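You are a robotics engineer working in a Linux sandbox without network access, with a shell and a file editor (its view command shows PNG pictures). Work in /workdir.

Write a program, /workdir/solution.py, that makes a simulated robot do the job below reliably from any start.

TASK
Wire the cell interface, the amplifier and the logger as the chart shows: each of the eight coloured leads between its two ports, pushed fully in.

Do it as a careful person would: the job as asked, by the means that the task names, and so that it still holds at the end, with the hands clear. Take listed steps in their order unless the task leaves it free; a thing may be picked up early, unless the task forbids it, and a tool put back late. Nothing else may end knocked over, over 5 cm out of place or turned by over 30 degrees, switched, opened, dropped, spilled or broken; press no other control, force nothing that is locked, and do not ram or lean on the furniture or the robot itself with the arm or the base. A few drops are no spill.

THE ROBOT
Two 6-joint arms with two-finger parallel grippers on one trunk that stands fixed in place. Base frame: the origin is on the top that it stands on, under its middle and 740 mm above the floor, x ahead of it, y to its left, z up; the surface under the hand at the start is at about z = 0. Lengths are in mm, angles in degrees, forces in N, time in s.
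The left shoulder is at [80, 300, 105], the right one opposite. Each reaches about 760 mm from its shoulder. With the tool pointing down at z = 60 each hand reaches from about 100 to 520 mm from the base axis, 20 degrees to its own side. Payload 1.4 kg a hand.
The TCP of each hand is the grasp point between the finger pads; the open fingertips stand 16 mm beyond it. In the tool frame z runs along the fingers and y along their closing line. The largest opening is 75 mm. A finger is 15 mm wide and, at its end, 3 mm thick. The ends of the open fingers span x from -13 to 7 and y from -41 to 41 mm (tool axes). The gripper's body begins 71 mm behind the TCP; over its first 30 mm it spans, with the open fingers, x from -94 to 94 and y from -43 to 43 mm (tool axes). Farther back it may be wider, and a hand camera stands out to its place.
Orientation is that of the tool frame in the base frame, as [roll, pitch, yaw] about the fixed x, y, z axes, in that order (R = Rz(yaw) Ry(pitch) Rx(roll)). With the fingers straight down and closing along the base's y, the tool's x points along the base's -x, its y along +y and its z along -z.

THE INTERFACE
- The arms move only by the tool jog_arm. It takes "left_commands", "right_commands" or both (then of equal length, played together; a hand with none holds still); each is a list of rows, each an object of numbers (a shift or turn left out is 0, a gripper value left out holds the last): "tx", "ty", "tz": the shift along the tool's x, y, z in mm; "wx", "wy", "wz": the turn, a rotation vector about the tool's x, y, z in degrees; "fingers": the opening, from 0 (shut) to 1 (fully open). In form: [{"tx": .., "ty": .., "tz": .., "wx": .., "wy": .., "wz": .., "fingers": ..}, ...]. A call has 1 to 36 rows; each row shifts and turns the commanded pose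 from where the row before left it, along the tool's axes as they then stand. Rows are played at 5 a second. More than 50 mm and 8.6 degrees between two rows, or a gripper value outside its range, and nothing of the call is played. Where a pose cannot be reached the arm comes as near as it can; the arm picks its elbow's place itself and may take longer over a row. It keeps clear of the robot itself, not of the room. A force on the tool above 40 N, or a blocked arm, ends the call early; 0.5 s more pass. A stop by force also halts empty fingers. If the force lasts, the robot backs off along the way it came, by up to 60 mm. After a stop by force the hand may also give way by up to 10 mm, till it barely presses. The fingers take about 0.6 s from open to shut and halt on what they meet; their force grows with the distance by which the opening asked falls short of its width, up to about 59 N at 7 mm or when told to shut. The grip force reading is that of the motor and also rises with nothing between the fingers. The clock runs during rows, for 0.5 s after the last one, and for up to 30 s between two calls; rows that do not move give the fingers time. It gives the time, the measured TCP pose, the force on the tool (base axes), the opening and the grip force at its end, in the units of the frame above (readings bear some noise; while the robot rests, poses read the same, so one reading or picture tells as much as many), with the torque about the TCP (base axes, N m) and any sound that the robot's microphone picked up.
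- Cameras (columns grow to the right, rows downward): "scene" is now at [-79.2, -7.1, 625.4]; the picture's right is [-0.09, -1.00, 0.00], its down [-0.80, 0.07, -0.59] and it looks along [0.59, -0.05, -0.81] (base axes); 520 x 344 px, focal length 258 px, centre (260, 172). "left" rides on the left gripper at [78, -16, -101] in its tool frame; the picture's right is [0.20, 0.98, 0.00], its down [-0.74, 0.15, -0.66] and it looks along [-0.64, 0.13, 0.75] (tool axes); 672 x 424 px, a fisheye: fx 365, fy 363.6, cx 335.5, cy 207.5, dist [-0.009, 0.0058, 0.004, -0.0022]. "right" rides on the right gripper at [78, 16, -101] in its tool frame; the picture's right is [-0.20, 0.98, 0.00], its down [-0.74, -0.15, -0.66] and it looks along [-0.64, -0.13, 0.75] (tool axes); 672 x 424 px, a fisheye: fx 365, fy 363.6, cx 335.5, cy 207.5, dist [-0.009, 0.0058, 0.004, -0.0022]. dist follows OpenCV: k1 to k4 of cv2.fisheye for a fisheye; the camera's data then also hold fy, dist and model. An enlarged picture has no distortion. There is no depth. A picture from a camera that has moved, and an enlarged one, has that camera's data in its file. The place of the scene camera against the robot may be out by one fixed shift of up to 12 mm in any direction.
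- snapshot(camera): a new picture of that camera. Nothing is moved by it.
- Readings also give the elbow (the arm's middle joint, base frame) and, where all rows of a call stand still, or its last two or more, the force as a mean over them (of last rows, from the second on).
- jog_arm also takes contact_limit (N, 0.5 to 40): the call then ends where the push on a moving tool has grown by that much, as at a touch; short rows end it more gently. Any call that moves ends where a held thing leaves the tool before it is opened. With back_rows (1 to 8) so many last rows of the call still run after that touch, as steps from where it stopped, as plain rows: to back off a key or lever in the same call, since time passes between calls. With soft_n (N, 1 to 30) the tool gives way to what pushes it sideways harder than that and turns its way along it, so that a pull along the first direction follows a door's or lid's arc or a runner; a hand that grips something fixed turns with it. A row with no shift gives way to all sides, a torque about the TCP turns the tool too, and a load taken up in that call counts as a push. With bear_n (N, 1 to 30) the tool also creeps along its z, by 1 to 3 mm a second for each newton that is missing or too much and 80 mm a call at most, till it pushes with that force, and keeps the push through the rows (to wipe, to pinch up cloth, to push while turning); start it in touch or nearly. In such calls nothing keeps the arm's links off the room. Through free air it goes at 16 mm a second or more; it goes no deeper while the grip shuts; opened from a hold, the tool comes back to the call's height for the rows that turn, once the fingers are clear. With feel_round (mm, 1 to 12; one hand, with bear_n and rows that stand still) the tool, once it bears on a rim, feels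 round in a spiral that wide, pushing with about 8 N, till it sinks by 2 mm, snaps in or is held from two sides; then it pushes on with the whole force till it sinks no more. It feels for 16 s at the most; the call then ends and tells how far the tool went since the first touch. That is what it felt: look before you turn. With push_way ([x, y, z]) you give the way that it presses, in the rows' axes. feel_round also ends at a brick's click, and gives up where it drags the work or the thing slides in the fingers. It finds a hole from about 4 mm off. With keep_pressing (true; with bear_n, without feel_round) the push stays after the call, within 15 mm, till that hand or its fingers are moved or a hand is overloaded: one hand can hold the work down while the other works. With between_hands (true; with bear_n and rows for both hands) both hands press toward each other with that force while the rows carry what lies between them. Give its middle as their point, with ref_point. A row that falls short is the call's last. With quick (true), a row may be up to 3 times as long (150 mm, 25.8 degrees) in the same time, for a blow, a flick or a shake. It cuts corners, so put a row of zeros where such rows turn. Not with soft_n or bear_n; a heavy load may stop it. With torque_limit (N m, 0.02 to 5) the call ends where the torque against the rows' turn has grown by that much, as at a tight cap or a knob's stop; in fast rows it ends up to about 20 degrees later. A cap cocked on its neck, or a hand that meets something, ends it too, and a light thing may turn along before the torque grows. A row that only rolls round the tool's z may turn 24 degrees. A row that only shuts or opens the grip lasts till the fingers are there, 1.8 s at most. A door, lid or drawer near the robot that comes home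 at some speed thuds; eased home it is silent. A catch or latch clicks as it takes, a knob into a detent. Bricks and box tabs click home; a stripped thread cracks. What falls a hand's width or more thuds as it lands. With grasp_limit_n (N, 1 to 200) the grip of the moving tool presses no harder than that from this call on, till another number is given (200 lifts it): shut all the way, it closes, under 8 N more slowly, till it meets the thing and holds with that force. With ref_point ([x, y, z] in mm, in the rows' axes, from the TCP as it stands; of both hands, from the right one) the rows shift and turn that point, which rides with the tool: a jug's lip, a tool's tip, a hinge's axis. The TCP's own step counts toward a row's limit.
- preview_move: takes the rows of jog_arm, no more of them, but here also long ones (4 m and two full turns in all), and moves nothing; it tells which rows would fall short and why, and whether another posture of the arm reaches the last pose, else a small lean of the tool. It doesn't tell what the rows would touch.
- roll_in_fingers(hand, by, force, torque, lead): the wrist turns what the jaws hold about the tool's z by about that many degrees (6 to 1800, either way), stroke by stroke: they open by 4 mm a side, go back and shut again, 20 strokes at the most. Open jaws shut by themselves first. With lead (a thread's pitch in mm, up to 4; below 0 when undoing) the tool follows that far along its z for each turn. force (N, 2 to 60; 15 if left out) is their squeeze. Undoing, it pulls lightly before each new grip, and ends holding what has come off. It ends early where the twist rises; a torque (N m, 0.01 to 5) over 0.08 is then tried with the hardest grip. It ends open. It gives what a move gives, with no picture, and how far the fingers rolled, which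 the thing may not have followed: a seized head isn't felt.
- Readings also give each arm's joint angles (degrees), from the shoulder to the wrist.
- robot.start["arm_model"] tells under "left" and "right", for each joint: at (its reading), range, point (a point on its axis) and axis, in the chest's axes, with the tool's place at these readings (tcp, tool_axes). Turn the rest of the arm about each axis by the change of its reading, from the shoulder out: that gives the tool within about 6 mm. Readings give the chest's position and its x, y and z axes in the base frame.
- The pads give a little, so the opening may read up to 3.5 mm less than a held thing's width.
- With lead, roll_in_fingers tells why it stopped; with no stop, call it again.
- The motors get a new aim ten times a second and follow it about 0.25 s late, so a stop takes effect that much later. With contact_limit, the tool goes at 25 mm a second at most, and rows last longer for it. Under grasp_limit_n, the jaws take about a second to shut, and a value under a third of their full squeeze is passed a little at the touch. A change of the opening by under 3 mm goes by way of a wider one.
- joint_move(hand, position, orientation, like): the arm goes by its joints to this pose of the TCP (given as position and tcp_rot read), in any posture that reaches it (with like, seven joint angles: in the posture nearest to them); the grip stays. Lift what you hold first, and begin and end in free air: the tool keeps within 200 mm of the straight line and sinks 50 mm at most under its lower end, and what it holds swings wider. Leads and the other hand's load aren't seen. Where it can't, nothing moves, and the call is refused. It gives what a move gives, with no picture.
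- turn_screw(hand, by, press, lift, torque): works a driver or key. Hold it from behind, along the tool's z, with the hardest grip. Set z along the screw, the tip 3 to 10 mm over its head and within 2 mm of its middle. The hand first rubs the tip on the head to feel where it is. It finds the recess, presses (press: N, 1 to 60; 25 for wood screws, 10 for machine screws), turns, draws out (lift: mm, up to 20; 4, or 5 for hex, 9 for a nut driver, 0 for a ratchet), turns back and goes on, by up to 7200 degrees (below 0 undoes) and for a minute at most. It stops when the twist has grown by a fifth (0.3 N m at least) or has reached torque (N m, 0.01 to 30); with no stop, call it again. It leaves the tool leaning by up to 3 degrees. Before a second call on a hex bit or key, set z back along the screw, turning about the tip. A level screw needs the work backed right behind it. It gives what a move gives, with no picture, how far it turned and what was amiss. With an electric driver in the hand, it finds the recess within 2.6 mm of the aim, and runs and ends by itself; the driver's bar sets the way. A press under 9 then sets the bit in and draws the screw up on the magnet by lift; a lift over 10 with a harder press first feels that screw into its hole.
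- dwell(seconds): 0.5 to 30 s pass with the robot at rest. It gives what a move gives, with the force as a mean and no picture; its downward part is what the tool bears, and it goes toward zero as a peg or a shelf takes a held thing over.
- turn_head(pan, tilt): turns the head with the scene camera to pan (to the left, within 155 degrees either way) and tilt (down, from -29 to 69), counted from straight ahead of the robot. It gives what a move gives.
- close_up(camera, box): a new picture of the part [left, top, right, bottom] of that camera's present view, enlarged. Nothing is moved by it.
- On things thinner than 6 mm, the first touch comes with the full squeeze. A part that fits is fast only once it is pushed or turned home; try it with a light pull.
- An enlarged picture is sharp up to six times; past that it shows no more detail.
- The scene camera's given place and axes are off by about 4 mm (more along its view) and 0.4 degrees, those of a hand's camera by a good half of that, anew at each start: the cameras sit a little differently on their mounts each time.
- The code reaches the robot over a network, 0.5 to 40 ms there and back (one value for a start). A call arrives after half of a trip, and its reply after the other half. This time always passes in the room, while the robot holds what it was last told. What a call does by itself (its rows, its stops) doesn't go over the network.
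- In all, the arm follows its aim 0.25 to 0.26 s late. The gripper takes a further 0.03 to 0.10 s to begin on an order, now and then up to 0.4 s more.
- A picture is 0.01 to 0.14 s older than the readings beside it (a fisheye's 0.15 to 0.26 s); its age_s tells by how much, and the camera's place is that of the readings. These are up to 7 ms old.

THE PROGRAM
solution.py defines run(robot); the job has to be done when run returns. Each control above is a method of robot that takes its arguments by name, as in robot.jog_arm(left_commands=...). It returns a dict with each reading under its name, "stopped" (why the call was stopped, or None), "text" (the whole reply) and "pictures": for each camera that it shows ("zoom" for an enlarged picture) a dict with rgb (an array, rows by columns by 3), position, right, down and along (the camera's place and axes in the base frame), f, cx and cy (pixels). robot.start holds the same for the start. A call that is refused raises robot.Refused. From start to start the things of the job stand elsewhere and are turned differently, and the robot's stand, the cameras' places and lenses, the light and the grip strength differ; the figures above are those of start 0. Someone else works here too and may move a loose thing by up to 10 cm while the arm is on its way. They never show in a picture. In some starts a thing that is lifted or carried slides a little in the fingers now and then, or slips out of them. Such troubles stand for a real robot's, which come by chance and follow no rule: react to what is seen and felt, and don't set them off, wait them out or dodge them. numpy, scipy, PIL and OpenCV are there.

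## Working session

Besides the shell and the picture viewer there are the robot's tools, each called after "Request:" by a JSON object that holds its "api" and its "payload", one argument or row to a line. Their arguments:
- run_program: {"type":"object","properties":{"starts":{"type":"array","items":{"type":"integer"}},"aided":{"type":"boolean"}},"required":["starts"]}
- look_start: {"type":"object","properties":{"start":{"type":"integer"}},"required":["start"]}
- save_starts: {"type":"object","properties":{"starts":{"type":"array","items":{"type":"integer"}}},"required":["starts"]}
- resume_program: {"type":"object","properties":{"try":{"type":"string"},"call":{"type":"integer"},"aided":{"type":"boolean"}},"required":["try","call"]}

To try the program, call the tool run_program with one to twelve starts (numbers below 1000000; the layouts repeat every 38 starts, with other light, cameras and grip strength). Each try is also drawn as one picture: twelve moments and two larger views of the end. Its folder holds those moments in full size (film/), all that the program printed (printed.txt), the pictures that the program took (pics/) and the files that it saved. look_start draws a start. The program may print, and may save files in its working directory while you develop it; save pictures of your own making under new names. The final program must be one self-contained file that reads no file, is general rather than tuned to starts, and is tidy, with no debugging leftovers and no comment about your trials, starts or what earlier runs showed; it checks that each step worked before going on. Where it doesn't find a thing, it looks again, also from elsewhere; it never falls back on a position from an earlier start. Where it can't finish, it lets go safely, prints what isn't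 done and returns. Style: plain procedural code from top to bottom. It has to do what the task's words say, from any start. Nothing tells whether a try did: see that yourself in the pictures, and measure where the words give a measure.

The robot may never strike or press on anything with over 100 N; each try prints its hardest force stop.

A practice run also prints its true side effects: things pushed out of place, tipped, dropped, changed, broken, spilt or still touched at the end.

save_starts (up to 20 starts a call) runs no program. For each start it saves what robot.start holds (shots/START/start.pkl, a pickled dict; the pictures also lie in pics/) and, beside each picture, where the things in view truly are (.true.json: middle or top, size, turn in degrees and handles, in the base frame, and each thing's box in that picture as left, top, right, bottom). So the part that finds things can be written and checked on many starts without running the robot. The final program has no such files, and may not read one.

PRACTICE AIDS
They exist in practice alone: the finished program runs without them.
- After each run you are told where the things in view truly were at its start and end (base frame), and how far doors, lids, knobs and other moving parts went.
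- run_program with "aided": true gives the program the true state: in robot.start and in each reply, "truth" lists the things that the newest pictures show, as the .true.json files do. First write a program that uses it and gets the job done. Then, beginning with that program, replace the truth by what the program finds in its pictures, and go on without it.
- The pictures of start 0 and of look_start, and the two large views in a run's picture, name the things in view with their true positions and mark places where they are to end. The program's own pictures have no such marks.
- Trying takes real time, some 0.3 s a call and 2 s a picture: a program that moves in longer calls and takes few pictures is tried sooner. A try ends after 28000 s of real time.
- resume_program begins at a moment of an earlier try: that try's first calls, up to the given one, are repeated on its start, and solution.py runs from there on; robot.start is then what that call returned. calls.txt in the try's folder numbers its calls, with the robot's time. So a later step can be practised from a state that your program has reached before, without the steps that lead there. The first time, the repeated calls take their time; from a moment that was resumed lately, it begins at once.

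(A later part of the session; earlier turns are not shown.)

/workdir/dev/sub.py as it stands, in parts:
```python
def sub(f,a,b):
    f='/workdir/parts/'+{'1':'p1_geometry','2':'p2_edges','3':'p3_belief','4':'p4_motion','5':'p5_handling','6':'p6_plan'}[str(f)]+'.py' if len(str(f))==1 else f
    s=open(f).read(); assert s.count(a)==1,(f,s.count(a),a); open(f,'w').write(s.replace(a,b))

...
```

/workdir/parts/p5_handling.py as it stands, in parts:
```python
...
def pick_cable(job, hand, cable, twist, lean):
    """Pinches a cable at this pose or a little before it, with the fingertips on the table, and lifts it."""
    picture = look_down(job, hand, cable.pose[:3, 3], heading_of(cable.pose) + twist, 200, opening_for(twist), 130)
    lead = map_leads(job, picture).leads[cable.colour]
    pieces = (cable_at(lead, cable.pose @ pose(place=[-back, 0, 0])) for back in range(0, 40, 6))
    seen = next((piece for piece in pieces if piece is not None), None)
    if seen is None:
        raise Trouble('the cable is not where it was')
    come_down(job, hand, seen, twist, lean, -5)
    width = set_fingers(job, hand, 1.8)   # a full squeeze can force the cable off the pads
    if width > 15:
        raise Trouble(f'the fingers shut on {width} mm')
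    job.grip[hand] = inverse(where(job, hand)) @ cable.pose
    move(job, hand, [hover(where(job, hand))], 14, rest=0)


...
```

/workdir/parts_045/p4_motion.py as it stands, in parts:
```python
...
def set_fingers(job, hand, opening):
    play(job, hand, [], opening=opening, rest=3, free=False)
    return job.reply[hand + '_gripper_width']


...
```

```bash
cd /workdir && cat parts/p3_belief.py
```

```text
# ---------------------------------------------------------------- calibration

# One Kalman filter holds, for each arm, the offsets of its joints, their sag under the hand's weight and
# the error of its camera's mount; then the error of the scene camera; then x, y and heading of each box.
ARM_AT, MOUNT_AT, BOXES_AT = {'left': 0, 'right': 18}, {'left': 12, 'right': 30, 'scene': 36}, 42
ARM_DOUBT = [1.5, 2, 2, 2, 2, 2.5] + [1] * 6 + [0.7, 0.7, 1, 0.25, 0.25, 0.25]
FIRST_DOUBT = ARM_DOUBT * 2 + [7, 7, 8, 0.5, 0.5, 0.5] + [30, 30, 8] * 3


def joint_errors(belief, hand, q):
    offsets, sags = belief[ARM_AT[hand]:ARM_AT[hand] + 12].reshape(2, 6)
    return offsets + sags * jacobian(hand, q, [-30, 0, -110])[2] / 300


def true_pose(belief, hand, read):
    q = joints_for(hand, read)
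    return forward(hand, q + joint_errors(belief, hand, q))


def reading_for(belief, hand, T):
    """What the arm reads when its tool truly is at T."""
    q = joints_for(hand, T)
    return forward(hand, q - joint_errors(belief, hand, q - joint_errors(belief, hand, q)))


def where(job, hand):
    return true_pose(job.belief, hand, read_pose(job.reply, hand))


def camera_pose(job, belief, picture):
    camera = picture['camera']
    error = from_vector(belief[MOUNT_AT[camera]:MOUNT_AT[camera] + 6])
    if camera == 'scene':
        return given_pose(picture) @ error
    return true_pose(belief, camera, picture['read']) @ job.mount[camera] @ error


def port_pose(belief, port):
    x, y, heading = belief[BOXES_AT + 3 * port[0]:][:3]
    return level_pose([x, y, PORT_Z], heading) @ pose(place=[0, -PITCH * port[1], 0])


def seat_pose(job, port):
    """The pose of a plug that is fully in."""
    return port_pose(job.belief, port) @ pose(place=[-COLLAR, 0, 0])


def unfinished(job):
    return [colour for colour, ports in CHART.items() if any(port not in job.seated for port in ports)]


def doubt_box(job, box):
    at = BOXES_AT + 3 * box
    job.doubt[at:at + 3, at:at + 3] += np.diag([1.5, 1.0, 0.4]) ** 2


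def place_box(job, box, T):
    job.belief[BOXES_AT + 3 * box:][:3] = *T[:2, 3], heading_of(T)
    doubt_box(job, box)


def learn(job, picture, port, seen, information):
    """Corrects the belief by the pose at which a picture showed a port."""
    measured = inverse(picture['pose']) @ seen

    def miss(belief):
        return to_vector(inverse(measured) @ inverse(camera_pose(job, belief, picture)) @ port_pose(belief, port))

    belief, at = job.belief, MOUNT_AT[picture['camera']]
    for _ in range(2):
        missed = miss(belief)
        slopes = np.array([miss(belief + nudge) - missed for nudge in 0.01 * np.eye(len(belief))]).T / 0.01
        play = slopes[:, at:at + 6] * ([0.6, 0.6, 0.6, 0.3, 0.3, 0.3] if picture['camera'] in SIDE else 0.03)
        noise = (2 * np.linalg.inv(information + 1e-3 * np.eye(6)) + play @ play.T
                 + np.diag([0.5, 0.2, 0.5, 0.3, 1.0, 0.4]) ** 2)
        gain = job.doubt @ slopes.T @ np.linalg.inv(slopes @ job.doubt @ slopes.T + noise)
        belief = job.belief - gain @ (missed - slopes @ (belief - job.belief))
    job.belief, job.doubt = belief, job.doubt - gain @ slopes @ job.doubt


# ---------------------------------------------------------------- the view from the head

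TABLE = grid_of(np.arange(0, 560), np.arange(-780, 781), [HALF])[:, :, 0]


def scene_view(job, region, focus=900):
    """One sharp picture of a region (a list of points), pieced together from enlargements."""
    whole = dict(job.robot.snapshot(camera='scene')['pictures']['scene'], camera='scene')
    whole['pose'] = camera_pose(job, job.belief, whole)
    size, zoom = np.array(whole['rgb'].shape[1::-1]), focus / whole['f']
    at, last = pixels(whole, region) * zoom, np.floor(size * zoom - size)
    low = np.clip(at.min(0), 0, last).astype(int)
    high = np.clip(at.max(0) - size, low, last).astype(int)
    view = dict(whole, rgb=np.zeros((*(high - low + size)[::-1], 3), np.uint8), f=focus,
                cx=whole['cx'] * zoom - low[0], cy=whole['cy'] * zoom - low[1])
    for corner in points_of(*[np.linspace(a, b, int(np.ceil((b - a) / (n - 6))) + 1)
                              for a, b, n in zip(low, high, size)]):
        tile = job.robot.close_up(camera='scene', box=(np.r_[corner, corner + size] / zoom).tolist())
        tile = tile['pictures']['zoom']
        scale = focus / tile['f']
        place = np.array([[scale, 0, view['cx'] - scale * tile['cx']], [0, scale, view['cy'] - scale * tile['cy']]])
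        cv2.warpAffine(tile['rgb'], place, view['rgb'].shape[1::-1], view['rgb'], cv2.INTER_LINEAR,
                       cv2.BORDER_TRANSPARENT)
    return view


def table_view(job):
    sides = (-750, 750) if job.wall is None else (job.wall, job.wall + 1200)
    return scene_view(job, [[x, y, z] for x, z in ((25, 0), (500, 90)) for y in sides])


def head_views(job):
    """Pictures of the table, each with the head turned another way."""
    for pan, tilt in ((0, 60), (0, 48), (15, 55), (-15, 55)):
        job.robot.turn_head(pan=pan, tilt=tilt)
        yield table_view(job)


def find_boxes(view):
    """The poses of the three boxes, by the rows of discs on their panels; None if one is missing."""
    step, field = 1.5, edge_field(view, 1.2)
    spots = grid_of(np.arange(280, 540, step), np.arange(-540, 580, step), [PORT_Z])[:, :, 0]
    discs = {}
    for heading in range(-30, 31, 15):
        T, outline = level_pose((0, 0, 0), heading), disc_outline([0], 20)
        score = np.hstack([edge_scores(view, field, T, outline, strip.reshape(-1, 3)).reshape(strip.shape[:2])
                           for strip in np.array_split(spots, 24, axis=1)])
        discs[heading] = cv2.GaussianBlur(cv2.dilate(score, np.ones((3, 3))), (0, 0), 0.8)
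    light = sum(sample(logarithm(view, 1.5).mean(2), pixels(view, spots + [0, y, 0])) for y in (-7, 7)) / 2

    def at_port(image, heading, place):
        way = turn(z=heading)[1::-1, 1] * PITCH / step
        return cv2.warpAffine(image, np.c_[np.eye(2), place * way], image.shape[::-1])

    boxes = {}
    for box in (AMPLIFIER, INTERFACE, LOGGER):
        allowed, best = 1, 0.7
        if box != AMPLIFIER:
            beside = apply(inverse(boxes[AMPLIFIER]), spots)
            gap = beside[..., 1] - 5 * PITCH if box == INTERFACE else -beside[..., 1] - 7 * PITCH
            allowed = (gap > 35) & (gap < 160) & (abs(beside[..., 0]) < 120)
        for heading in range(-36, 37):
            score = np.mean([at_port(discs[round(heading / 15) * 15], heading, k) for k in range(PORTS[box])], 0)
            if box == AMPLIFIER:   # its last two discs are white and black
                score += 0.15 * np.clip(at_port(light, heading, 6) - at_port(light, heading, 7), 0, 1)
            score *= allowed
            if score.max() > best:
                best, boxes[box] = score.max(), level_pose(spots.reshape(-1, 3)[score.argmax()], heading)
        if box not in boxes:
            return None
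    return boxes


def follow_box(job, view, box):
    """Corrects the belief if a box has shifted; tells whether the box was found."""
    expected, outline = port_pose(job.belief, (box, 0)), disc_outline(range(PORTS[box]), 20)
    plugs = silhouettes(view, [apply(seat_pose(job, port), points_of([-24, 16], [-8, 8], [-8, 8]))
                               for port in job.seated])
    shown = sample(plugs, pixels(view, apply(expected, outline[0]))[None])[0] == 0
    outline, field = tuple(part[shown] for part in outline), edge_field(view, 1.5)
    for reach in (0, 30, 110):
        shifts, best = points_of(steps(reach, 2), steps(reach, 2), [0]), -1
        for heading in steps(reach / 4, 2):
            T = expected @ pose(turn(z=heading))
            scores = edge_scores(view, field, T, outline, shifts)
            if scores.max() > best:
                best, found = scores.max(), shifted(T, shifts[scores.argmax()])
        seen, _, share = fit_edges(view, found, outline, (4, 3, 2, 2), (8, 8, 0.1, 0.1, 0.1, 3), dark=True)
        if share > 0.68:
            if abs(apply(seen, outline[0]) - apply(expected, outline[0])).max() > 3:
                place_box(job, box, seen)
            return True
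    return False


def find_wall(view):
    """The y of the line where the table meets the wall on the right."""
    strip = TABLE[200:, :420] * [1, 1, 0]
    at = pixels(view, strip)
    slope = abs(cv2.Sobel(sample(logarithm(view, 1.0).mean(2), at), -1, 1, 0))
    return strip[0, np.median(slope * (at[..., 0] < view['rgb'].shape[1] - 5), axis=0).argmax(), 1]


def fingers_in(job, picture):
    """The corners of the two fingers in a hand's picture."""
    half = job.reply[picture['camera'] + '_gripper_width'] / 2
    return [apply(picture['tool'], [(x, side * (half + y), z) for x, z, thick in FINGER for y in (0, thick)])
            for side in (1, -1)]


def parked_robot():
    """The corners of those parts of the parked robot that hide some of the table from the head."""
    solids = [points_of([-50, 50], [-50, 50], [0, 40]), points_of([-50, 32], [-800, 800], [0])]
    for hand, side in SIDE.items():
        solids.append(np.concatenate([joint + points_of([-38, 22], [-38, 38], [-15, 15])
                                      for joint in links(hand, PARKED)[0][:2]]))
        solids.append(points_of([20, 97], [195 * side, 350 * side], [0, 5]))
        solids.append(points_of([-20, 106], [258 * side, 346 * side], [0, 138]))
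    return solids


def hidden_table(job, view):
    """Where the boxes or the plugs in them hide the table, and where the robot's black and white parts do."""
    rack = [apply(port_pose(job.belief, (box, 0)), points_of(*box_span(box).T)) for box in range(3)]
    rack += [np.r_[left[[0, 1, 4, 5]], right[[2, 3, 6, 7]]] for left, right in zip(rack, rack[1:])]
    rack += [apply(seat_pose(job, port), points_of([-14, 16], [-8, 8], [-8, 8])) for port in job.seated]
    robot = fingers_in(job, view) if view['camera'] in SIDE else parked_robot()
    at, far = pixels(view, TABLE), port_pose(job.belief, (AMPLIFIER, 0))[0, 3] + 90
    outside = (abs(TABLE[..., 1] - job.wall - 588) > 578) | (TABLE[..., 0] > far)
    return (sample(1 - silhouettes(view, rack), at) == 0) | outside, sample(silhouettes(view, robot), at) > 0


def without_specks(mask, least):
    _, labels, sizes, _ = cv2.connectedComponentsWithStats(np.uint8(mask))
    return np.float32(mask & (sizes[labels, cv2.CC_STAT_AREA] >= least))


def map_leads(job, view):
    """The table in a picture: for each lead, the colour of the bare table and a map of where the lead lies.

    The white lead is told from the table's lit parts, the black one from its shaded parts.
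    """
    above, (rack, robot) = sample(view['rgb'], pixels(view, TABLE)), hidden_table(job, view)
    bare = np.where((rack | robot)[..., None], np.median(above[~rack & ~robot], 0), cv2.blur(above, (3, 3)))
    lit = cv2.resize(percentile_filter(bare[::5, ::5], 68, (13, 13, 1)).astype(np.float32), above.shape[1::-1])
    grounds = {**dict.fromkeys(CHART, lit), 'black': cv2.medianBlur(above, 51)}
    masks = {**colour_masks(above, lit), 'black': colour_masks(above, grounds['black'])['black']}
    masks['black'] &= cv2.dilate(np.uint8(rack), np.ones((13, 13))) == 0
    masks = {colour: mask & ~rack & (~robot | (colour in HUES)) for colour, mask in masks.items()}
    leads = {colour: without_specks(masks[colour], 35) for colour in HUES}
    for colour in ('white', 'black'):   # the pins and the shadows of the other leads do not count
        apart = cv2.dilate(sum(leads.values()), np.ones((11, 11))) == 0
        leads[colour] = without_specks(masks[colour] & apart, 110 if colour in unfinished(job) else 220)
    return SimpleNamespace(view=view, grounds=grounds, masks=masks, leads=leads)


def survey(job):
    """Looks at the boxes and the leads from the head."""
    for view in head_views(job):
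        if all([follow_box(job, view, box) for box in range(3)]):
            return map_leads(job, view)
    raise Trouble('a box is no longer found')


def on_table(image, points):
    """The values of a map of the table at some points."""
    return sample(image, (np.asarray(points) - TABLE[0, 0])[None, :, 1::-1])[0]


def cable_behind(lead, plug):
    """How much of a cable runs on from the tail of a plug at this pose, from 0 to 1."""
    fan = np.array([[turn(z=off)[:, 0] * -back for off in steps(45, 5)] for back in (14, 18, 22, 26)]) + [TAIL, 0, 0]
    return on_table(lead, apply(plug, fan.reshape(-1, 3))).reshape(4, -1).max(1).mean()


def find_plugs(job, table, colour):
    """The loose plugs of a lead."""
    lead, found, plugs = table.leads[colour], [], []
    filled = cv2.GaussianBlur(np.float32(table.masks[colour]), (0, 0), 5)
    shifts, zoom = points_of(steps(6, 1.5), steps(6, 1.5), [0]), 1.7 if table.view['camera'] in SIDE else 1
    while filled.max() > 0.44 and len(found) < 10:
        spot = np.unravel_index(filled.argmax(), filled.shape)
        cv2.circle(filled, spot[::-1], 19, 0, -1)
        near = crop(table.view, TABLE[spot], round(60 * zoom))
        field, mask = edge_field(near, zoom), np.float32(colour_masks(near['rgb'], table.grounds[colour][spot])[colour])
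        fitted = search_plug(near, field, mask, [level_pose(TABLE[spot], h) for h in range(0, 360, 12)], shifts)
        T = max(fitted, key=lambda pair: pair[0] + 0.3 * cable_behind(lead, pair[1]))[1]
        score, T = search_plug(near, field, mask, [T @ pose(turn(z=h)) for h in steps(9, 3)], shifts / 3, 1.0)[0]
        misses = sum(name == colour and np.linalg.norm(place - T[:3, 3]) < 12 for name, place in job.missed)
        found.append((score + 0.3 * cable_behind(lead, T) - 0.2 * misses, T))
    for score, T in sorted(found, key=lambda pair: -pair[0]):
        if score > 1.3 and all(np.linalg.norm(T[:3, 3] - other.pose[:3, 3]) > 28 for other in plugs):
            plugs.append(SimpleNamespace(colour=colour, pose=T, score=score))
    return plugs[:sum(port not in job.seated for port in CHART[colour])]


def cable_at(lead, near):
    """The pose of a lead's bare cable close to the pose near, and headed about alike; None if there is none."""
    points, middle = TABLE[lead > 0], near[:3, 3]
    for _ in range(3):
        piece = points[np.linalg.norm(points - middle, axis=1) < 14]
        if len(piece) < 40:
            return None
        middle = piece.mean(0)
    (across, along), axes = np.linalg.eigh(np.cov(piece[:, :2].T))
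    off = wrapped(bearing(axes[:, 1]) - heading_of(near), 90)
    return level_pose(middle, heading_of(near) + off) if across < 7 and along > 40 else None


# ---------------------------------------------------------------- the view from a hand

def hand_view(job, hand, point, half):
    """An enlarged picture from a hand's camera, round a point given in the tool's frame."""
    whole = job.robot.start['pictures'][hand]
    way = apply(inverse(job.mount[hand]), point)
    aside = np.hypot(way[0], way[1]) + 1e-9
    middle = way[:2] / aside * np.arctan2(aside, way[2]) * whole['f'] + [whole['cx'], whole['cy']]
    middle = np.clip(middle, half, np.array(whole['rgb'].shape[1::-1]) - half)
    picture = job.robot.close_up(camera=hand, box=np.r_[middle - half, middle + half].tolist())['pictures']['zoom']
    picture = dict(picture, camera=hand, read=given_pose(picture) @ inverse(job.given_mount[hand]))
    return dict(picture, pose=camera_pose(job, job.belief, picture), tool=true_pose(job.belief, hand, picture['read']))


def measure_mount(job, hand):
    """Finds where a hand's camera truly sits, by the tips of the open fingers against the wall."""
    tips = np.array([[7, 39.2, 16], [7, -39.2, 16]])
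    picture = dict(hand_view(job, hand, tips.mean(0), 150), pose=job.mount[hand])
    grey, sums, targets = cv2.GaussianBlur(picture['rgb'].mean(2), (0, 0), 1), 0, 0
    for tip, (u, v) in zip(tips, pixels(picture, tips).astype(int)):
        left, top = max(u - 60, 0), max(v - 60, 0)
        window = grey[top:v + 60, left:u + 60]
        dark = window < (np.median(window[:10]) + np.percentile(window, 2)) / 2
        row = np.argmax(dark.sum(1) >= 4)
        if row == 0:
            return
        column = np.nonzero(dark[row:row + 4])[1].mean()
        ray = job.mount[hand][:3, :3] @ [left + column - picture['cx'], top + row - picture['cy'], picture['f']]
        across = np.eye(3) - np.outer(ray, ray) / (ray @ ray)
        sums, targets = sums + across, targets + across @ tip
    place = np.linalg.solve(sums, targets)
    if np.linalg.norm(place - job.mount[hand][:3, 3]) < 12:
        job.mount[hand] = pose(job.mount[hand][:3, :3], place)


def unhidden(job, picture, T, outline, plugs=()):
    """The part of an outline at the pose T that neither the fingers nor these plugs hide."""
    solids = fingers_in(job, picture) + [apply(plug, points_of([-12, 15], [-7.5, 7.5], [-7.5, 7.5])) for plug in plugs]
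    shown = sample(1 - silhouettes(picture, solids), pixels(picture, apply(T, outline[0]))[None])[0] > 0
    return outline[0][shown], outline[1][shown]


def sight_port(job, picture, port, expected, reach, plugs=(), least=0.4):
    """The pose of a port in a hand's picture, the information on it, and the share of the discs' rims found.

    reach: how far off it may be.
    """
    plugs = [*plugs, *(expected @ inverse(port_pose(job.belief, port)) @ seat_pose(job, other)
                       for other in job.seated)]
    places = np.arange(PORTS[port[0]]) - port[1]
    outline = unhidden(job, picture, expected, disc_outline(places, 16 if reach > 15 else 40), plugs)
    if len(outline[0]) < 12:
        raise Trouble('the panel is hidden')
    step = 1.5 if reach > 15 else 0.5
    scale = picture['f'] / np.linalg.norm(eye_of(picture, expected))
    field = edge_field(picture, 0.7 * step * scale)
    shifts = points_of([0], steps(reach, step), steps(reach, step)) @ expected[:3, :3].T
    toward = -eye_of(picture, expected) / np.linalg.norm(eye_of(picture, expected))
    best = -1
    for depth, roll in points_of(steps(reach / 2, 3 * reach / 8 + 2), steps(reach / 6, 2)):
        T = expected @ pose(turn(*(roll * toward)), depth * toward)
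        scores = edge_scores(picture, field, T, outline, shifts)
        if scores.max() > best:
            best, found = scores.max(), shifted(T, shifts[scores.argmax()])
    give, fitted = [5] * 3 + [reach / 10 + 0.7] * 3, []
    for slip in (0, -PITCH, PITCH) if reach > 15 else (0,):   # the row also matches one place off
        T = found @ pose(place=[0, slip, 0])
        outline = unhidden(job, picture, T, disc_outline(places, 60), plugs)
        if len(outline[0]) > 12:
            fitted.append(fit_edges(picture, T, outline, (6, 4, 3, 2, 2), give, dark=True))
    fitted.sort(key=lambda fit: 0.002 * abs(apply(inverse(expected), fit[0][:3, 3])[1]) - fit[2])
    if not fitted or fitted[0][2] < least:
        raise Trouble('the panel is not seen well')
    return fitted[0]


def fit_plug(job, picture, mask, poses, shifts, give):
    """Searches the poses with the shifts for a plug and fits the best finds; returns a score and the pose."""
    scale = picture['f'] / np.linalg.norm(eye_of(picture, poses[0]))
    fine, fitted = edge_field(picture, 0.2 * scale, True), []
    for _, T in search_plug(picture, edge_field(picture, 0.45 * scale, True), mask, poses, shifts, 1.5)[:4]:
        for reaches in ((10, 7, 5), (4, 3, 2, 2)):
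            outline = unhidden(job, picture, T, plug_outline(eye_of(picture, T), 0.7))
            if len(outline[0]) > 40:
                T = fit_edges(picture, T, outline, reaches, give)[0]
        fitted.append(T)
    return search_plug(picture, fine, None, fitted, np.zeros((1, 3)), 0.7)[0]


def sight_lying_plug(job, picture, plug):
    """The pose of a plug on the table in a hand's picture. It may lie tilted on another lead."""
    around = apply(plug.pose, points_of(steps(30, 5), [-25, -20, -15, 15, 20, 25], [-HALF]))
    ground = np.median(sample(picture['rgb'], pixels(picture, around)[None])[0], axis=0)
    masks = colour_masks(picture['rgb'], ground)
    mask = masks[plug.colour] if plug.colour != 'white' else ~np.any([masks[c] for c in masks if c != 'white'], 0)
    mask = 0.4 * cv2.GaussianBlur(mask.astype(np.float32), (0, 0), 2)
    shifts = points_of(steps(14, 0.8), steps(12, 0.8), [0]) @ plug.pose[:3, :3].T
    flat = [plug.pose @ pose(turn(z=h)) for h in steps(18, 6)]
    tilted = [plug.pose @ pose(turn(z=h) @ turn(y=pitch) @ turn(x=roll), [0, 0, abs(roll) / 15 + abs(pitch) / 5])
              for h, pitch, roll in points_of(steps(18, 9), [-10, 0, 10, 20], np.arange(-30, 46, 15))]
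    toward = picture['pose'][:3, 3] - plug.pose[:3, 3]
    nearer, best = [shifted(T, 12 * toward / np.linalg.norm(toward)) for T in flat], (0, None)
    for hint, poses, enough in ((mask, flat, 1), (mask, nearer, 0.65), (None, flat, 0.55),
                                (None if plug.colour == 'black' else mask, tilted, 0.55)):
        if best[0] < enough:
            best = max(best, fit_plug(job, picture, hint, poses, shifts, (3, 3, 3, 6, 5, 5)), key=lambda fit: fit[0])
    if best[0] < 0.36:
        job.missed.append((plug.colour, plug.pose[:3, 3]))
        raise Trouble('the plug is not where it was')
    return best[1]


def sight_held_plug(job, picture, grip):
    """The pose of the held plug in the tool's frame: its place by its back, its tilt by the far edge of its top."""
    start = picture['tool'] @ grip
    picture = crop(picture, start[:3, 3], 150)
    field, eye = edge_field(picture, 1.5, True), eye_of(picture, start)
    points, tangents = plug_outline(eye, 0.7)
    back = tuple(part[abs(points[:, 0] + 11) < 1.1] for part in (points, tangents))
    shifts, best = points_of([0], steps(2, 0.2), steps(6, 0.2)) @ start[:3, :3].T, -1
    for depth in steps(8, 2):
        T = start @ pose(place=-depth * eye / np.linalg.norm(eye))
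        scores = edge_scores(picture, field, T, back, shifts) - 0.0006 * depth ** 2
        if scores.max() > best:
            best, found = scores.max(), shifted(T, shifts[scores.argmax()])
    found = fit_edges(picture, found, back, (3, 2, 2), (2, 1, 2, 0.7, 0.1, 0.1))[0]
    far, hinge = (points_of([10], steps(4.5, 0.5), [HALF]), np.tile([0, 1.0, 0], (19, 1))), pose(place=[-10, 0, HALF])
    tilted = {pitch: found @ hinge @ pose(turn(y=pitch)) @ inverse(hinge) for pitch in steps(14, 0.25)}
    T = tilted[max(tilted, key=lambda pitch: edge_scores(picture, field, tilted[pitch], far, np.zeros((1, 3)))[0]
                   * (0.45 + 0.55 * np.exp(-(pitch / 5) ** 2)) * (eye_of(picture, tilted[pitch])[2] > HALF + 5))]
    outline = unhidden(job, picture, T, plug_outline(eye_of(picture, T), 0.5))
    if best < 0.33 or len(outline[0]) < 40:
        raise Trouble('the plug is not seen well in the fingers')
    return inverse(picture['tool']) @ fit_edges(picture, T, outline, (2, 2), (2, 1, 2, 0.7, 3, 0.4))[0]
```

```bash
cd /workdir && cat dev/debug.py dev/build.sh dev/clog.sh dev/sub.py; cat parts/p2_edges.py
```

```text
# ======== development only ========
import pickle, time, traceback, os, sys
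np.set_printoptions(precision=1, suppress=True, linewidth=220)
_LOG = open('log.txt', 'w'); _N = [0]; _JOB = [None]; _CALLS = [0]; _STEP=[0]; _LAST=[None]
def _log(*a):
    job = _JOB[0]
    print('[%d t%.0f]' % (_CALLS[0], job.reply['t'] if job else 0), *a, file=_LOG, flush=True)
def _save(tag, im):
    _N[0] += 1
    cv2.imwrite('d%04d_s%02d_%s.jpg' % (_N[0], _STEP[0], tag), np.ascontiguousarray(im[..., ::-1]), [1, 88])
def _dots(im, picture, P, col):
    for u in pixels(picture, P).clip(-999, 9999): cv2.circle(im, (int(round(u[0] * 4)), int(round(u[1] * 4))), 4, col, -1, shift=2)
def _wrap(name):
    def deco(f):
        g = globals()[name]
        globals()[name] = lambda *a, **k: f(g, *a, **k)
    return deco
_print = print
def print(*a, **k):
    _print(*a, **k)
    if 'file' not in k: _log('>>>', *a)
@_wrap('fit_edges')
def _(g, picture, start, outline, *a, **k):
    r = g(picture, start, outline, *a, **k); _LAST[0] = r[2]; _OUT[0] = apply(r[0], outline[0])
    return r
_OUT = [None]; _PICS = []
def _mark(P, v): _PICS[-1].setdefault('fits', []).append((P, v))
def _plug(picture, T): return apply(T, plug_outline(eye_of(picture, T), 0.6)[0])
@_wrap('fit_plug')
def _(g, job, picture, *a):
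    r = g(job, picture, *a)
    if r[0] > picture.get('score', 0): picture['score'] = r[0]; picture['plug'] = r[1]
    return r
def _flush():
    while _PICS:
        p = _PICS.pop(0); im = (p['rgb'] * min(3, 110 / np.median(p['rgb']))).clip(0, 255).astype(np.uint8)
        if 'plug' in p: p.setdefault('fits', []).append((_plug(p, p['plug']), p['score']))
        for P, share in p.get('fits', []): _dots(im, p, P[::2], (0, 255, 0))
        cv2.putText(im, '%d %s %s' % (p['call'], p['by'], ' '.join('%.2f' % s for _, s in p.get('fits', []))), (5, 660), 0, 1.1, (255, 255, 0), 2)
        _save(p['by'], im)
        pickle.dump({k: v for k, v in p.items() if k not in ('rgb', 'fits')}, open('d%04d.pkl' % _N[0], 'wb'))
@_wrap('hand_view')
def _(g, job, hand, point, half):
    _flush(); p = g(job, hand, point, half); by = sys._getframe(2).f_code.co_name
    p['by'] = sys._getframe(3).f_code.co_name if by == 'look_down' else by; p['call'] = _CALLS[0]; _PICS.append(p)
    return p
def _keep(name, args):
    _PICS[-1].setdefault('args', []).append((name, args, {k: v for k, v in vars(_JOB[0]).items() if k in ('belief', 'mount', 'wall')} | {'seated': dict(_JOB[0].seated), 'reply': {k: v for k, v in _JOB[0].reply.items() if 'width' in k}}))
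@_wrap('sight_port')
def _(g, job, picture, port, expected, reach, plugs=(), least=0.4):
    _keep('sight_port', (port, expected, reach, plugs))
    r = g(job, picture, port, expected, reach, plugs, least); _mark(apply(r[0], disc_outline(np.arange(PORTS[port[0]]) - port[1])[0]), r[2]); _LAST[0] = picture['pshare'] = r[2]
    if reach > 6: _log('  port', port, 'off', to_vector(inverse(port_pose(job.belief, port)) @ r[0]), 'share %.2f' % r[2])
    return r
@_wrap('sight_lying_plug')
def _(g, job, picture, plug):
    _keep('sight_lying_plug', (plug,))
    try: return g(job, picture, plug)
    finally: _log('  lying off', to_vector(inverse(plug.pose) @ picture['plug']), 'score %.2f' % picture['score'])
@_wrap('sight_held_plug')
def _(g, job, picture, grip):
    _keep('sight_held_plug', (grip,))
    T = g(job, picture, grip); _HELD[0] = _LAST[0]; _mark(_OUT[0], _LAST[0])
    return T
_HELD = [0]
@_wrap('sight_both')
def _(g, job, hand, port, last, reach):
    grip = job.grip[hand]; r = g(job, hand, port, last, reach)
    _log('  tip', r[1], 'rot', to_vector(inverse(r[0]) @ where(job, hand) @ job.grip[hand])[3:], 'slip', to_vector(inverse(grip) @ job.grip[hand])[[0, 1, 2, 4]], 'sh %.2f %.2f' % (_HELD[0], _LAST[0]))
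    return r
@_wrap('press')
def _(g, job, hand, seen, depth, force, pace=6):
    g(job, hand, seen, depth, force, pace); y = job.reply; r = 'snap' in str(y.get('heard'))
    v = inverse(seen) @ where(job, hand) @ job.grip[hand]
    _log('  PRESS', depth, force, 'SNAP' if r else '', 'read', apply(v, [TIP, 0, 0]), to_vector(v)[3:], 'F', np.array(y[hand + '_ft_force']) @ seen[:3, :3])
    return r
_MAX = [99]
@_wrap('do_step')
def _(g, *a):
    g(*a); _MAX[0] -= 1
    if not _MAX[0]: survey(a[0]); raise Trouble('enough')
@_wrap('inspect')
def _(g, job, hand, port):
    r = g(job, hand, port); _log('  seated', port, 'depth %.2f' % r[1], 'score %.2f' % _PICS[-1].get('score', 0))
    return r
@_wrap('grasp')
def _(g, job, hand, plug, twist, lean, gap):
    try: g(job, hand, plug, twist, lean, gap)
    finally: _log('  shut', job.reply[hand + '_gripper_width'], 'off', to_vector(inverse(grasp_pose(plug, twist, lean, gap)) @ where(job, hand))[:3], 'z %.1f' % plug[2, 3])
@_wrap('learn')
def _(g, job, picture, *a):
    _JOB[0] = job; g(job, picture, *a)
@_wrap('measure_mount')
def _(g, job, hand):
    _JOB[0] = job; g(job, hand); _log('mount', hand, job.mount[hand][:3, 3] - job.given_mount[hand][:3, 3])
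@_wrap('calibrate')
def _(g, job, hand, *a):
    g(job, hand, *a); _log('belief', hand, job.belief[ARM_AT[hand]:][:18], 'scene', job.belief[36:42], 'boxes', job.belief[42:], 'wall', job.wall)
@_wrap('table_view')
def _(g, job):
    _flush(); _STEP[0] += 1; call = _CALLS[0]; v = g(job)
    im = sample(v['rgb'], pixels(v, TABLE))[::-1, ::-1]
    _save('top', (im * min(3, 110 / np.median(im))).clip(0, 255).astype(np.uint8))
    cv2.imwrite('view%02d.jpg' % _STEP[0], v['rgb'][..., ::-1], [1, 97])
    pickle.dump(dict(view={k: x for k, x in v.items() if k != 'rgb'}, job={k: x for k, x in vars(job).items() if k not in ('robot', 'reply', 'lessons', 'failed')}, call=call, step=_STEP[0]), open('view%02d.pkl' % _STEP[0], 'wb'))
    return v
_FOUND = []
@_wrap('find_plugs')
def _(g, *a):
    r = g(*a); _FOUND.extend(r); return r
@_wrap('choose_step')
def _(g, job, table, searched):
    _FOUND.clear(); t = time.process_time(); s = g(job, table, searched)
    _log('== step', _STEP[0], 'seated', len(job.seated), 'plugs', ' '.join('%s(%.0f,%.0f,%.0f|%.2f)' % (p.colour[:3], *p.pose[:2, 3], heading_of(p.pose), p.score) for p in _FOUND))
    if s: _log('   -> s%d' % _STEP[0], s.thing.colour, s.thing.pose[:2, 3].round(), round(heading_of(s.thing.pose)), s.hand, 'grasp', *s.grasp, 'cost %.0f' % s.cost, 'port %s' % (s.port,) if s.port else ('DRAW' if s.pick is pick_cable else 'SHIFT' if s.low else 'MOVE') + ' to %s %.0f' % (s.goal[:2, 3], heading_of(s.goal)), 'land %.0f %.0f %.0f' % (*s.landing[:2, 3], heading_of(s.landing)) if s.landing is not None else '', 'cpu %.1f' % (time.process_time() - t))
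    return s
@_wrap('settle')
def _(g, job, hand, aim):
    before = trailing(job, hand); by = sys._getframe(1).f_code.co_name
    g(job, hand, aim)
    if by == 'play' or trailing(job, hand) > 1.5: _log('  settle', by, '%.1f -> %.1f' % (before, trailing(job, hand)))
class _Robot:
    def __init__(self, robot): self.r = robot
    def __getattr__(self, name):
        f = getattr(self.r, name)
        if name in ('start', 'Refused'): return f
        def call(**k):
            _CALLS[0] += 1; r = f(**k)
            if r.get('heard') and 'snap' != str(r['heard']): _log('HEARD', r['heard'])
            if name == 'jog_arm' and ('short' in r['text'] or 'reach' in r['text']): _log('TEXT', [l for l in r['text'].split('\n') if 'short' in l or 'reach' in l])
            if name == 'jog_arm' and _FLY[0] and 0:
                cv2.imwrite('fly%04d_s%02d.jpg' % (_CALLS[0], _STEP[0]), self.r.snapshot(camera='scene')['pictures']['scene']['rgb'][..., ::-1]); _CALLS[0] += 1
            if 'feel_round' in k: _log('FEEL', str(r['stopped'])[:90])
            if name == 'jog_arm' and r['stopped'] and 'feel_round' not in k: _log('STOP', r['stopped'][:110])
            return r
        return call
@_wrap('run')
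def _(g, robot):
    t = time.time()
    try: g(_Robot(robot))
    except Exception: _log(traceback.format_exc()); raise
    finally:
        _flush(); _log('end; real %.0f s, cpu %.0f s' % (time.time() - t, time.process_time()), 'boxes', _JOB[0].belief[42:])
@_wrap('place_box')
def _(g, job, box, T):
    if job.wall is not None: _log('BOX MOVED', box, to_vector(inverse(port_pose(job.belief, (box, 0))) @ T))
    g(job, box, T)
_FLY = [False]
@_wrap('bring')
def _(g, job, hand, goal, pivot, landing=None):
    _FLY[0] = landing is not None; _log('  bring pivot', pivot)
    try: g(job, hand, goal, pivot, landing)
    finally: _FLY[0] = False
@_wrap('lay_down')
def _(g, job, hand, spot):
    _log('  lay down, width', job.reply[hand + '_gripper_width']); g(job, hand, spot)
#!/bin/bash
cd /workdir
if [ "$1" = final ]; then cat parts/p*.py > solution.py; else cat parts/p*.py dev/debug.py $1 > solution.py; fi
python -c "import ast;ast.parse(open('solution.py').read())" && wc -l solution.py
#!/bin/bash
for r in "$@"; do echo "## $r"; grep -E -- '-> s|>>>|STOP|HEARD|TEXT|seated \(|BOX|end;' runs/$r/log.txt | sed -e 's/score.*//' -e 's/ boxes.*//' -e 's/    -> / /' -e 's/\.0 / /g' | cut -c1-150 | awk '/seated \(/{printf " =>%s", $NF; next}{printf "\n%s", $0}'; echo; done
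def sub(f,a,b):
    f='/workdir/parts/'+{'1':'p1_geometry','2':'p2_edges','3':'p3_belief','4':'p4_motion','5':'p5_handling','6':'p6_plan'}[str(f)]+'.py' if len(str(f))==1 else f
    s=open(f).read(); assert s.count(a)==1,(f,s.count(a),a); open(f,'w').write(s.replace(a,b))

def between(f,a,b,new):
    import glob
    f=glob.glob('/workdir/parts/p%s_*.py'%f)[0]; s=open(f).read(); i=s.index(a); j=s.index(b,i) if b else len(s); open(f,'w').write(s[:i]+new+s[j:])


# ---------------------------------------------------------------- matching shapes to pictures

def given_pose(picture):
    return pose(np.array([picture['right'], picture['down'], picture['along']]).T, picture['position'])


def pixels(picture, points):
    """Where points show in an undistorted picture, whose camera stands at picture['pose']."""
    local = apply(inverse(picture['pose']), points)
    return local[..., :2] / np.maximum(local[..., 2:], 1.0) * picture['f'] + [picture['cx'], picture['cy']]


def sample(image, at):
    at = np.asarray(at, np.float32)
    return cv2.remap(image, at[..., 0], at[..., 1], cv2.INTER_LINEAR)


def crop(picture, point, half):
    left, top = np.maximum(pixels(picture, point) - half, 0).astype(int)
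    return dict(picture, rgb=picture['rgb'][top:top + 2 * half, left:left + 2 * half],
                cx=picture['cx'] - left, cy=picture['cy'] - top)


def silhouettes(picture, solids):
    """1 where the picture shows one of the convex solids, each given by its corners."""
    mask = np.zeros(picture['rgb'].shape[:2], np.uint8)
    for corners in solids:
        cv2.fillConvexPoly(mask, cv2.convexHull(pixels(picture, corners).clip(-9999, 9999).astype(np.int32)), 1)
    return mask


def logarithm(picture, blur):
    return cv2.GaussianBlur(np.log(picture['rgb'].astype(np.float32) + 8), (0, 0), blur)


def edge_field(picture, blur, crisp=False):
    """The way across the edge at each pixel, as a vector at twice its angle; short if it is faint.

    With crisp, smooth shading does not count as an edge.
    """
    (gx, gy), (wx, wy) = [[cv2.Sobel(image, -1, k, 1 - k) / 8 for k in (1, 0)]
                          for image in (logarithm(picture, blur), logarithm(picture, 2.5 * blur))]
    field = np.dstack([(gx * gx - gy * gy).sum(2), (2 * gx * gy).sum(2)])
    field /= np.linalg.norm(field, axis=2, keepdims=True) + (0.03 / blur) ** 2
    if crisp:
        field *= np.clip(2 - 2 * (gx * wx + gy * wy).sum(2) / ((gx * gx + gy * gy).sum(2) + 1e-9), 0, 1)[..., None]
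    return field


def normals_in(picture, points, tangents):
    along = pixels(picture, points + 0.1 * tangents) - pixels(picture, points)
    along /= np.linalg.norm(along, axis=-1, keepdims=True) + 1e-9
    return np.stack([along[..., 1], -along[..., 0]], -1)


def edge_scores(picture, field, T, outline, shifts):
    """How well an outline at the pose T lies on the picture's edges, for each of the shifts."""
    points, tangents = apply(T, outline[0]), outline[1] @ T[:3, :3].T
    across = normals_in(picture, points + shifts.mean(0), tangents)
    wanted = np.c_[across[:, 0] ** 2 - across[:, 1] ** 2, 2 * across[:, 0] * across[:, 1]]
    found = sample(field, pixels(picture, points + shifts[:, None]))
    return np.maximum(np.einsum('spk,pk->sp', found, wanted), 0).mean(1)


def fit_edges(picture, start, outline, reaches, give, dark=False):
    """Moves a pose till its outline lies on the edges. give: how far it may be off, in its own axes.

    With dark, only edges count that are darker on the inside.
    Returns the pose, the information that the picture holds about it, and the share of the outline found.
    """
    image, (points, tangents) = logarithm(picture, 1.0), outline
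    firmness, moved = np.diag(1 / np.square(give)), np.zeros(6)
    for reach in reaches:
        T = start @ from_vector(moved)
        at = pixels(picture, apply(T, points))
        across = normals_in(picture, apply(T, points), tangents @ T[:3, :3].T)
        offsets = steps(reach + 1, 0.5)
        lines = sample(image, at[:, None] + offsets[:, None] * across[:, None])
        rise, offsets = lines[:, 2:] - lines[:, :-2], offsets[2:-2]
        slope = np.linalg.norm(np.maximum(rise, 0) if dark else rise, axis=2)
        before, here, after = slope[:, :-2], slope[:, 1:-1], slope[:, 2:]
        peaks = np.sqrt(here) * ((here >= before) & (here >= after)) * np.exp(-(offsets / reach) ** 2)
        best = (np.arange(len(at)), peaks.argmax(1))
        bend = np.minimum(before[best] - 2 * here[best] + after[best], -1e-6)
        target = (at * across).sum(1) + offsets[best[1]] + 0.25 * (before[best] - after[best]) / bend
        inside = np.all((at > reach + 2) & (at < np.array(image.shape[1::-1]) - reach - 3), 1)
        seen = inside & (peaks[best] > 0) & (here[best] > 0.012)
        for _ in range(3):
            misses = np.array([(pixels(picture, apply(start @ from_vector(moved + nudge), points)) * across).sum(1)
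                               - target for nudge in np.r_[np.zeros((1, 6)), 0.01 * np.eye(6)]])
            miss, slopes = misses[0], (misses[1:] - misses[0]) / 0.01
            weight = 0.5 * seen / (1 + (miss / max(0.7, reach / 3)) ** 2) ** 2
            information = (slopes * weight) @ slopes.T
            moved -= np.linalg.solve(information + firmness, slopes @ (weight * miss) + firmness @ moved)
    return start @ from_vector(moved), information, np.mean(seen & (abs(miss) < 1)) / max(inside.mean(), 0.2)


def disc_outline(places, dots=40):
    """Points on the rims of the discs at these places in a row, and the rims' directions there."""
    angle = np.tile(np.arange(dots) * 2 * np.pi / dots, len(places))
    middle = -PITCH * np.repeat(places, dots)
    return (np.c_[0 * angle, middle + DISC * np.cos(angle), DISC * np.sin(angle)],
            np.c_[0 * angle, -np.sin(angle), np.cos(angle)])


def behind_body(points, eye):
    """Which points a plug's body hides from the eye; all in the plug's frame."""
    way = eye - points
    way /= np.linalg.norm(way, axis=1, keepdims=True)
    walls = (np.array([[[-10.5, -6.6, -6.6]], [[10.0, 6.6, 6.6]]]) - points) / (way + 1e-9)
    return walls.max(0).min(1) > np.maximum(walls.min(0).max(1), 0)


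def plug_outline(eye, spacing):
    """Points on the edges of a plug that show from the eye, and the edges' directions there."""
    profile = np.array([(-12, 0), (-12, 5), (-10, HALF), (10, HALF), (11.2, 5.8), (11.2, 0)])
    rise = np.diff(profile, axis=0)
    sides = [turn(x=90 * k) for k in range(4)]
    facing = [[(R.T @ eye - [x, 0, half]) @ [-dh, 0, dx] > 0 for (x, half), (dx, dh) in zip(profile, rise)]
              for R in sides]
    edges = []
    for k, R in enumerate(sides):
        for i, (x, half) in enumerate(profile[1:-1], 1):
            if facing[k][i - 1] or facing[k][i]:
                edges.append((R @ [x, -half, half], R @ [x, half, half]))
            if i < 4 and (facing[k][i] or facing[k - 1][i]):
                edges.append((R @ [x, half, half], R @ profile[i + 1, [0, 1, 1]]))
    aside = np.array([0, -eye[2], eye[1]]) / np.hypot(eye[1], eye[2])
    for x0, r0, x1, r1 in ((TAIL, 2.9, -12, 4.3), (11.2, 6, COLLAR, 6), (COLLAR, 1.75, TIP - 2, 1.75)):
        edges += [([x0, 0, 0] + sign * r0 * aside, [x1, 0, 0] + sign * r1 * aside) for sign in (1, -1)]
    points, tangents = [], []
    for a, b in edges:
        length = np.linalg.norm(b - a)
        count = round(length * np.linalg.norm(np.cross(b - a, eye)) / length / np.linalg.norm(eye) / spacing)
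        points += [a + (b - a) * (k + 0.5) / count for k in range(count)]
        tangents += [(b - a) / length] * count
    shown = ~behind_body(np.array(points), eye)
    return np.array(points)[shown], np.array(tangents)[shown]


def eye_of(picture, T):
    return apply(inverse(T), picture['pose'][:3, 3])


def colour_masks(rgb, ground):
    """For each lead, where a picture has its colour; ground is the colour of the bare table."""
    ratio = (rgb + np.float32(1)) / (ground + np.float32(1))
    red, green, blue = ratio[..., 0], ratio[..., 1], ratio[..., 2]
    a, b, light = 0.866 * (red - green), (red + green) / 2 - blue, ratio.max(2)
    hue, vivid = np.degrees(np.arctan2(b, a)), np.hypot(a, b) / light
    masks = {colour: (vivid > 0.28) & (abs(wrapped(hue - middle)) < (11 if middle < 90 else 25))
             for colour, middle in HUES.items()}
    masks['white'] = (vivid < 0.22) & (light > 1.17)
    masks['black'] = (vivid < 0.3) & (light < 0.6)
    return masks


def colour_scores(picture, mask, T, shifts):
    """How well a plug at T fits a mask, for each shift: filled body and tail, bare pin and flanks."""
    body = points_of(steps(8, 4), steps(5, 5), steps(5, 5))
    tail = points_of([-14, -17, -20, -23], [0], [0])
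    pin = points_of([14, 17, 20, 23], [0], [0])
    flanks = points_of(steps(8, 4), [-10, 10], [-3, 3])
    scores = 0
    for points, weight in ((body, 1.0), (tail, 0.25), (pin, -0.25), (flanks, -0.3)):
        points = points if points is body else points[~behind_body(points, eye_of(picture, T))]
        if len(points):
            scores = scores + weight * sample(mask, pixels(picture, apply(T, points) + shifts[:, None])).mean(1)
    return scores


def search_plug(picture, field, mask, poses, shifts, spacing=2.0):
    """Each of the poses with its best shift, as (score, pose), the best first. mask may be None."""
    found = []
    for T in poses:
        scores = edge_scores(picture, field, T, plug_outline(eye_of(picture, T), spacing), shifts)
        if mask is not None:
            scores = scores + colour_scores(picture, mask, T, shifts)
        found.append((scores.max(), shifted(T, shifts[scores.argmax()])))
    return sorted(found, key=lambda pair: -pair[0])
```

```bash
cd /workdir && python - <<'E'
import sys; sys.path.insert(0,'dev')
from sub import *
sub(5,"width = set_fingers(job, hand, 1.8)   # a full squeeze can force the cable off the pads","width = set_fingers(job, hand, 0.8)   # short of the full squeeze, which can force the cable off the pads")
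E
dev/build.sh; awk 'length>120{print FILENAME": "FNR": "length}' parts/*.py
```

```text
1938 solution.py
parts/p6_plan.py: 16: 122
parts/p6_plan.py: 82: 121
parts/p6_plan.py: 177: 121
parts/p6_plan.py: 460: 124
```

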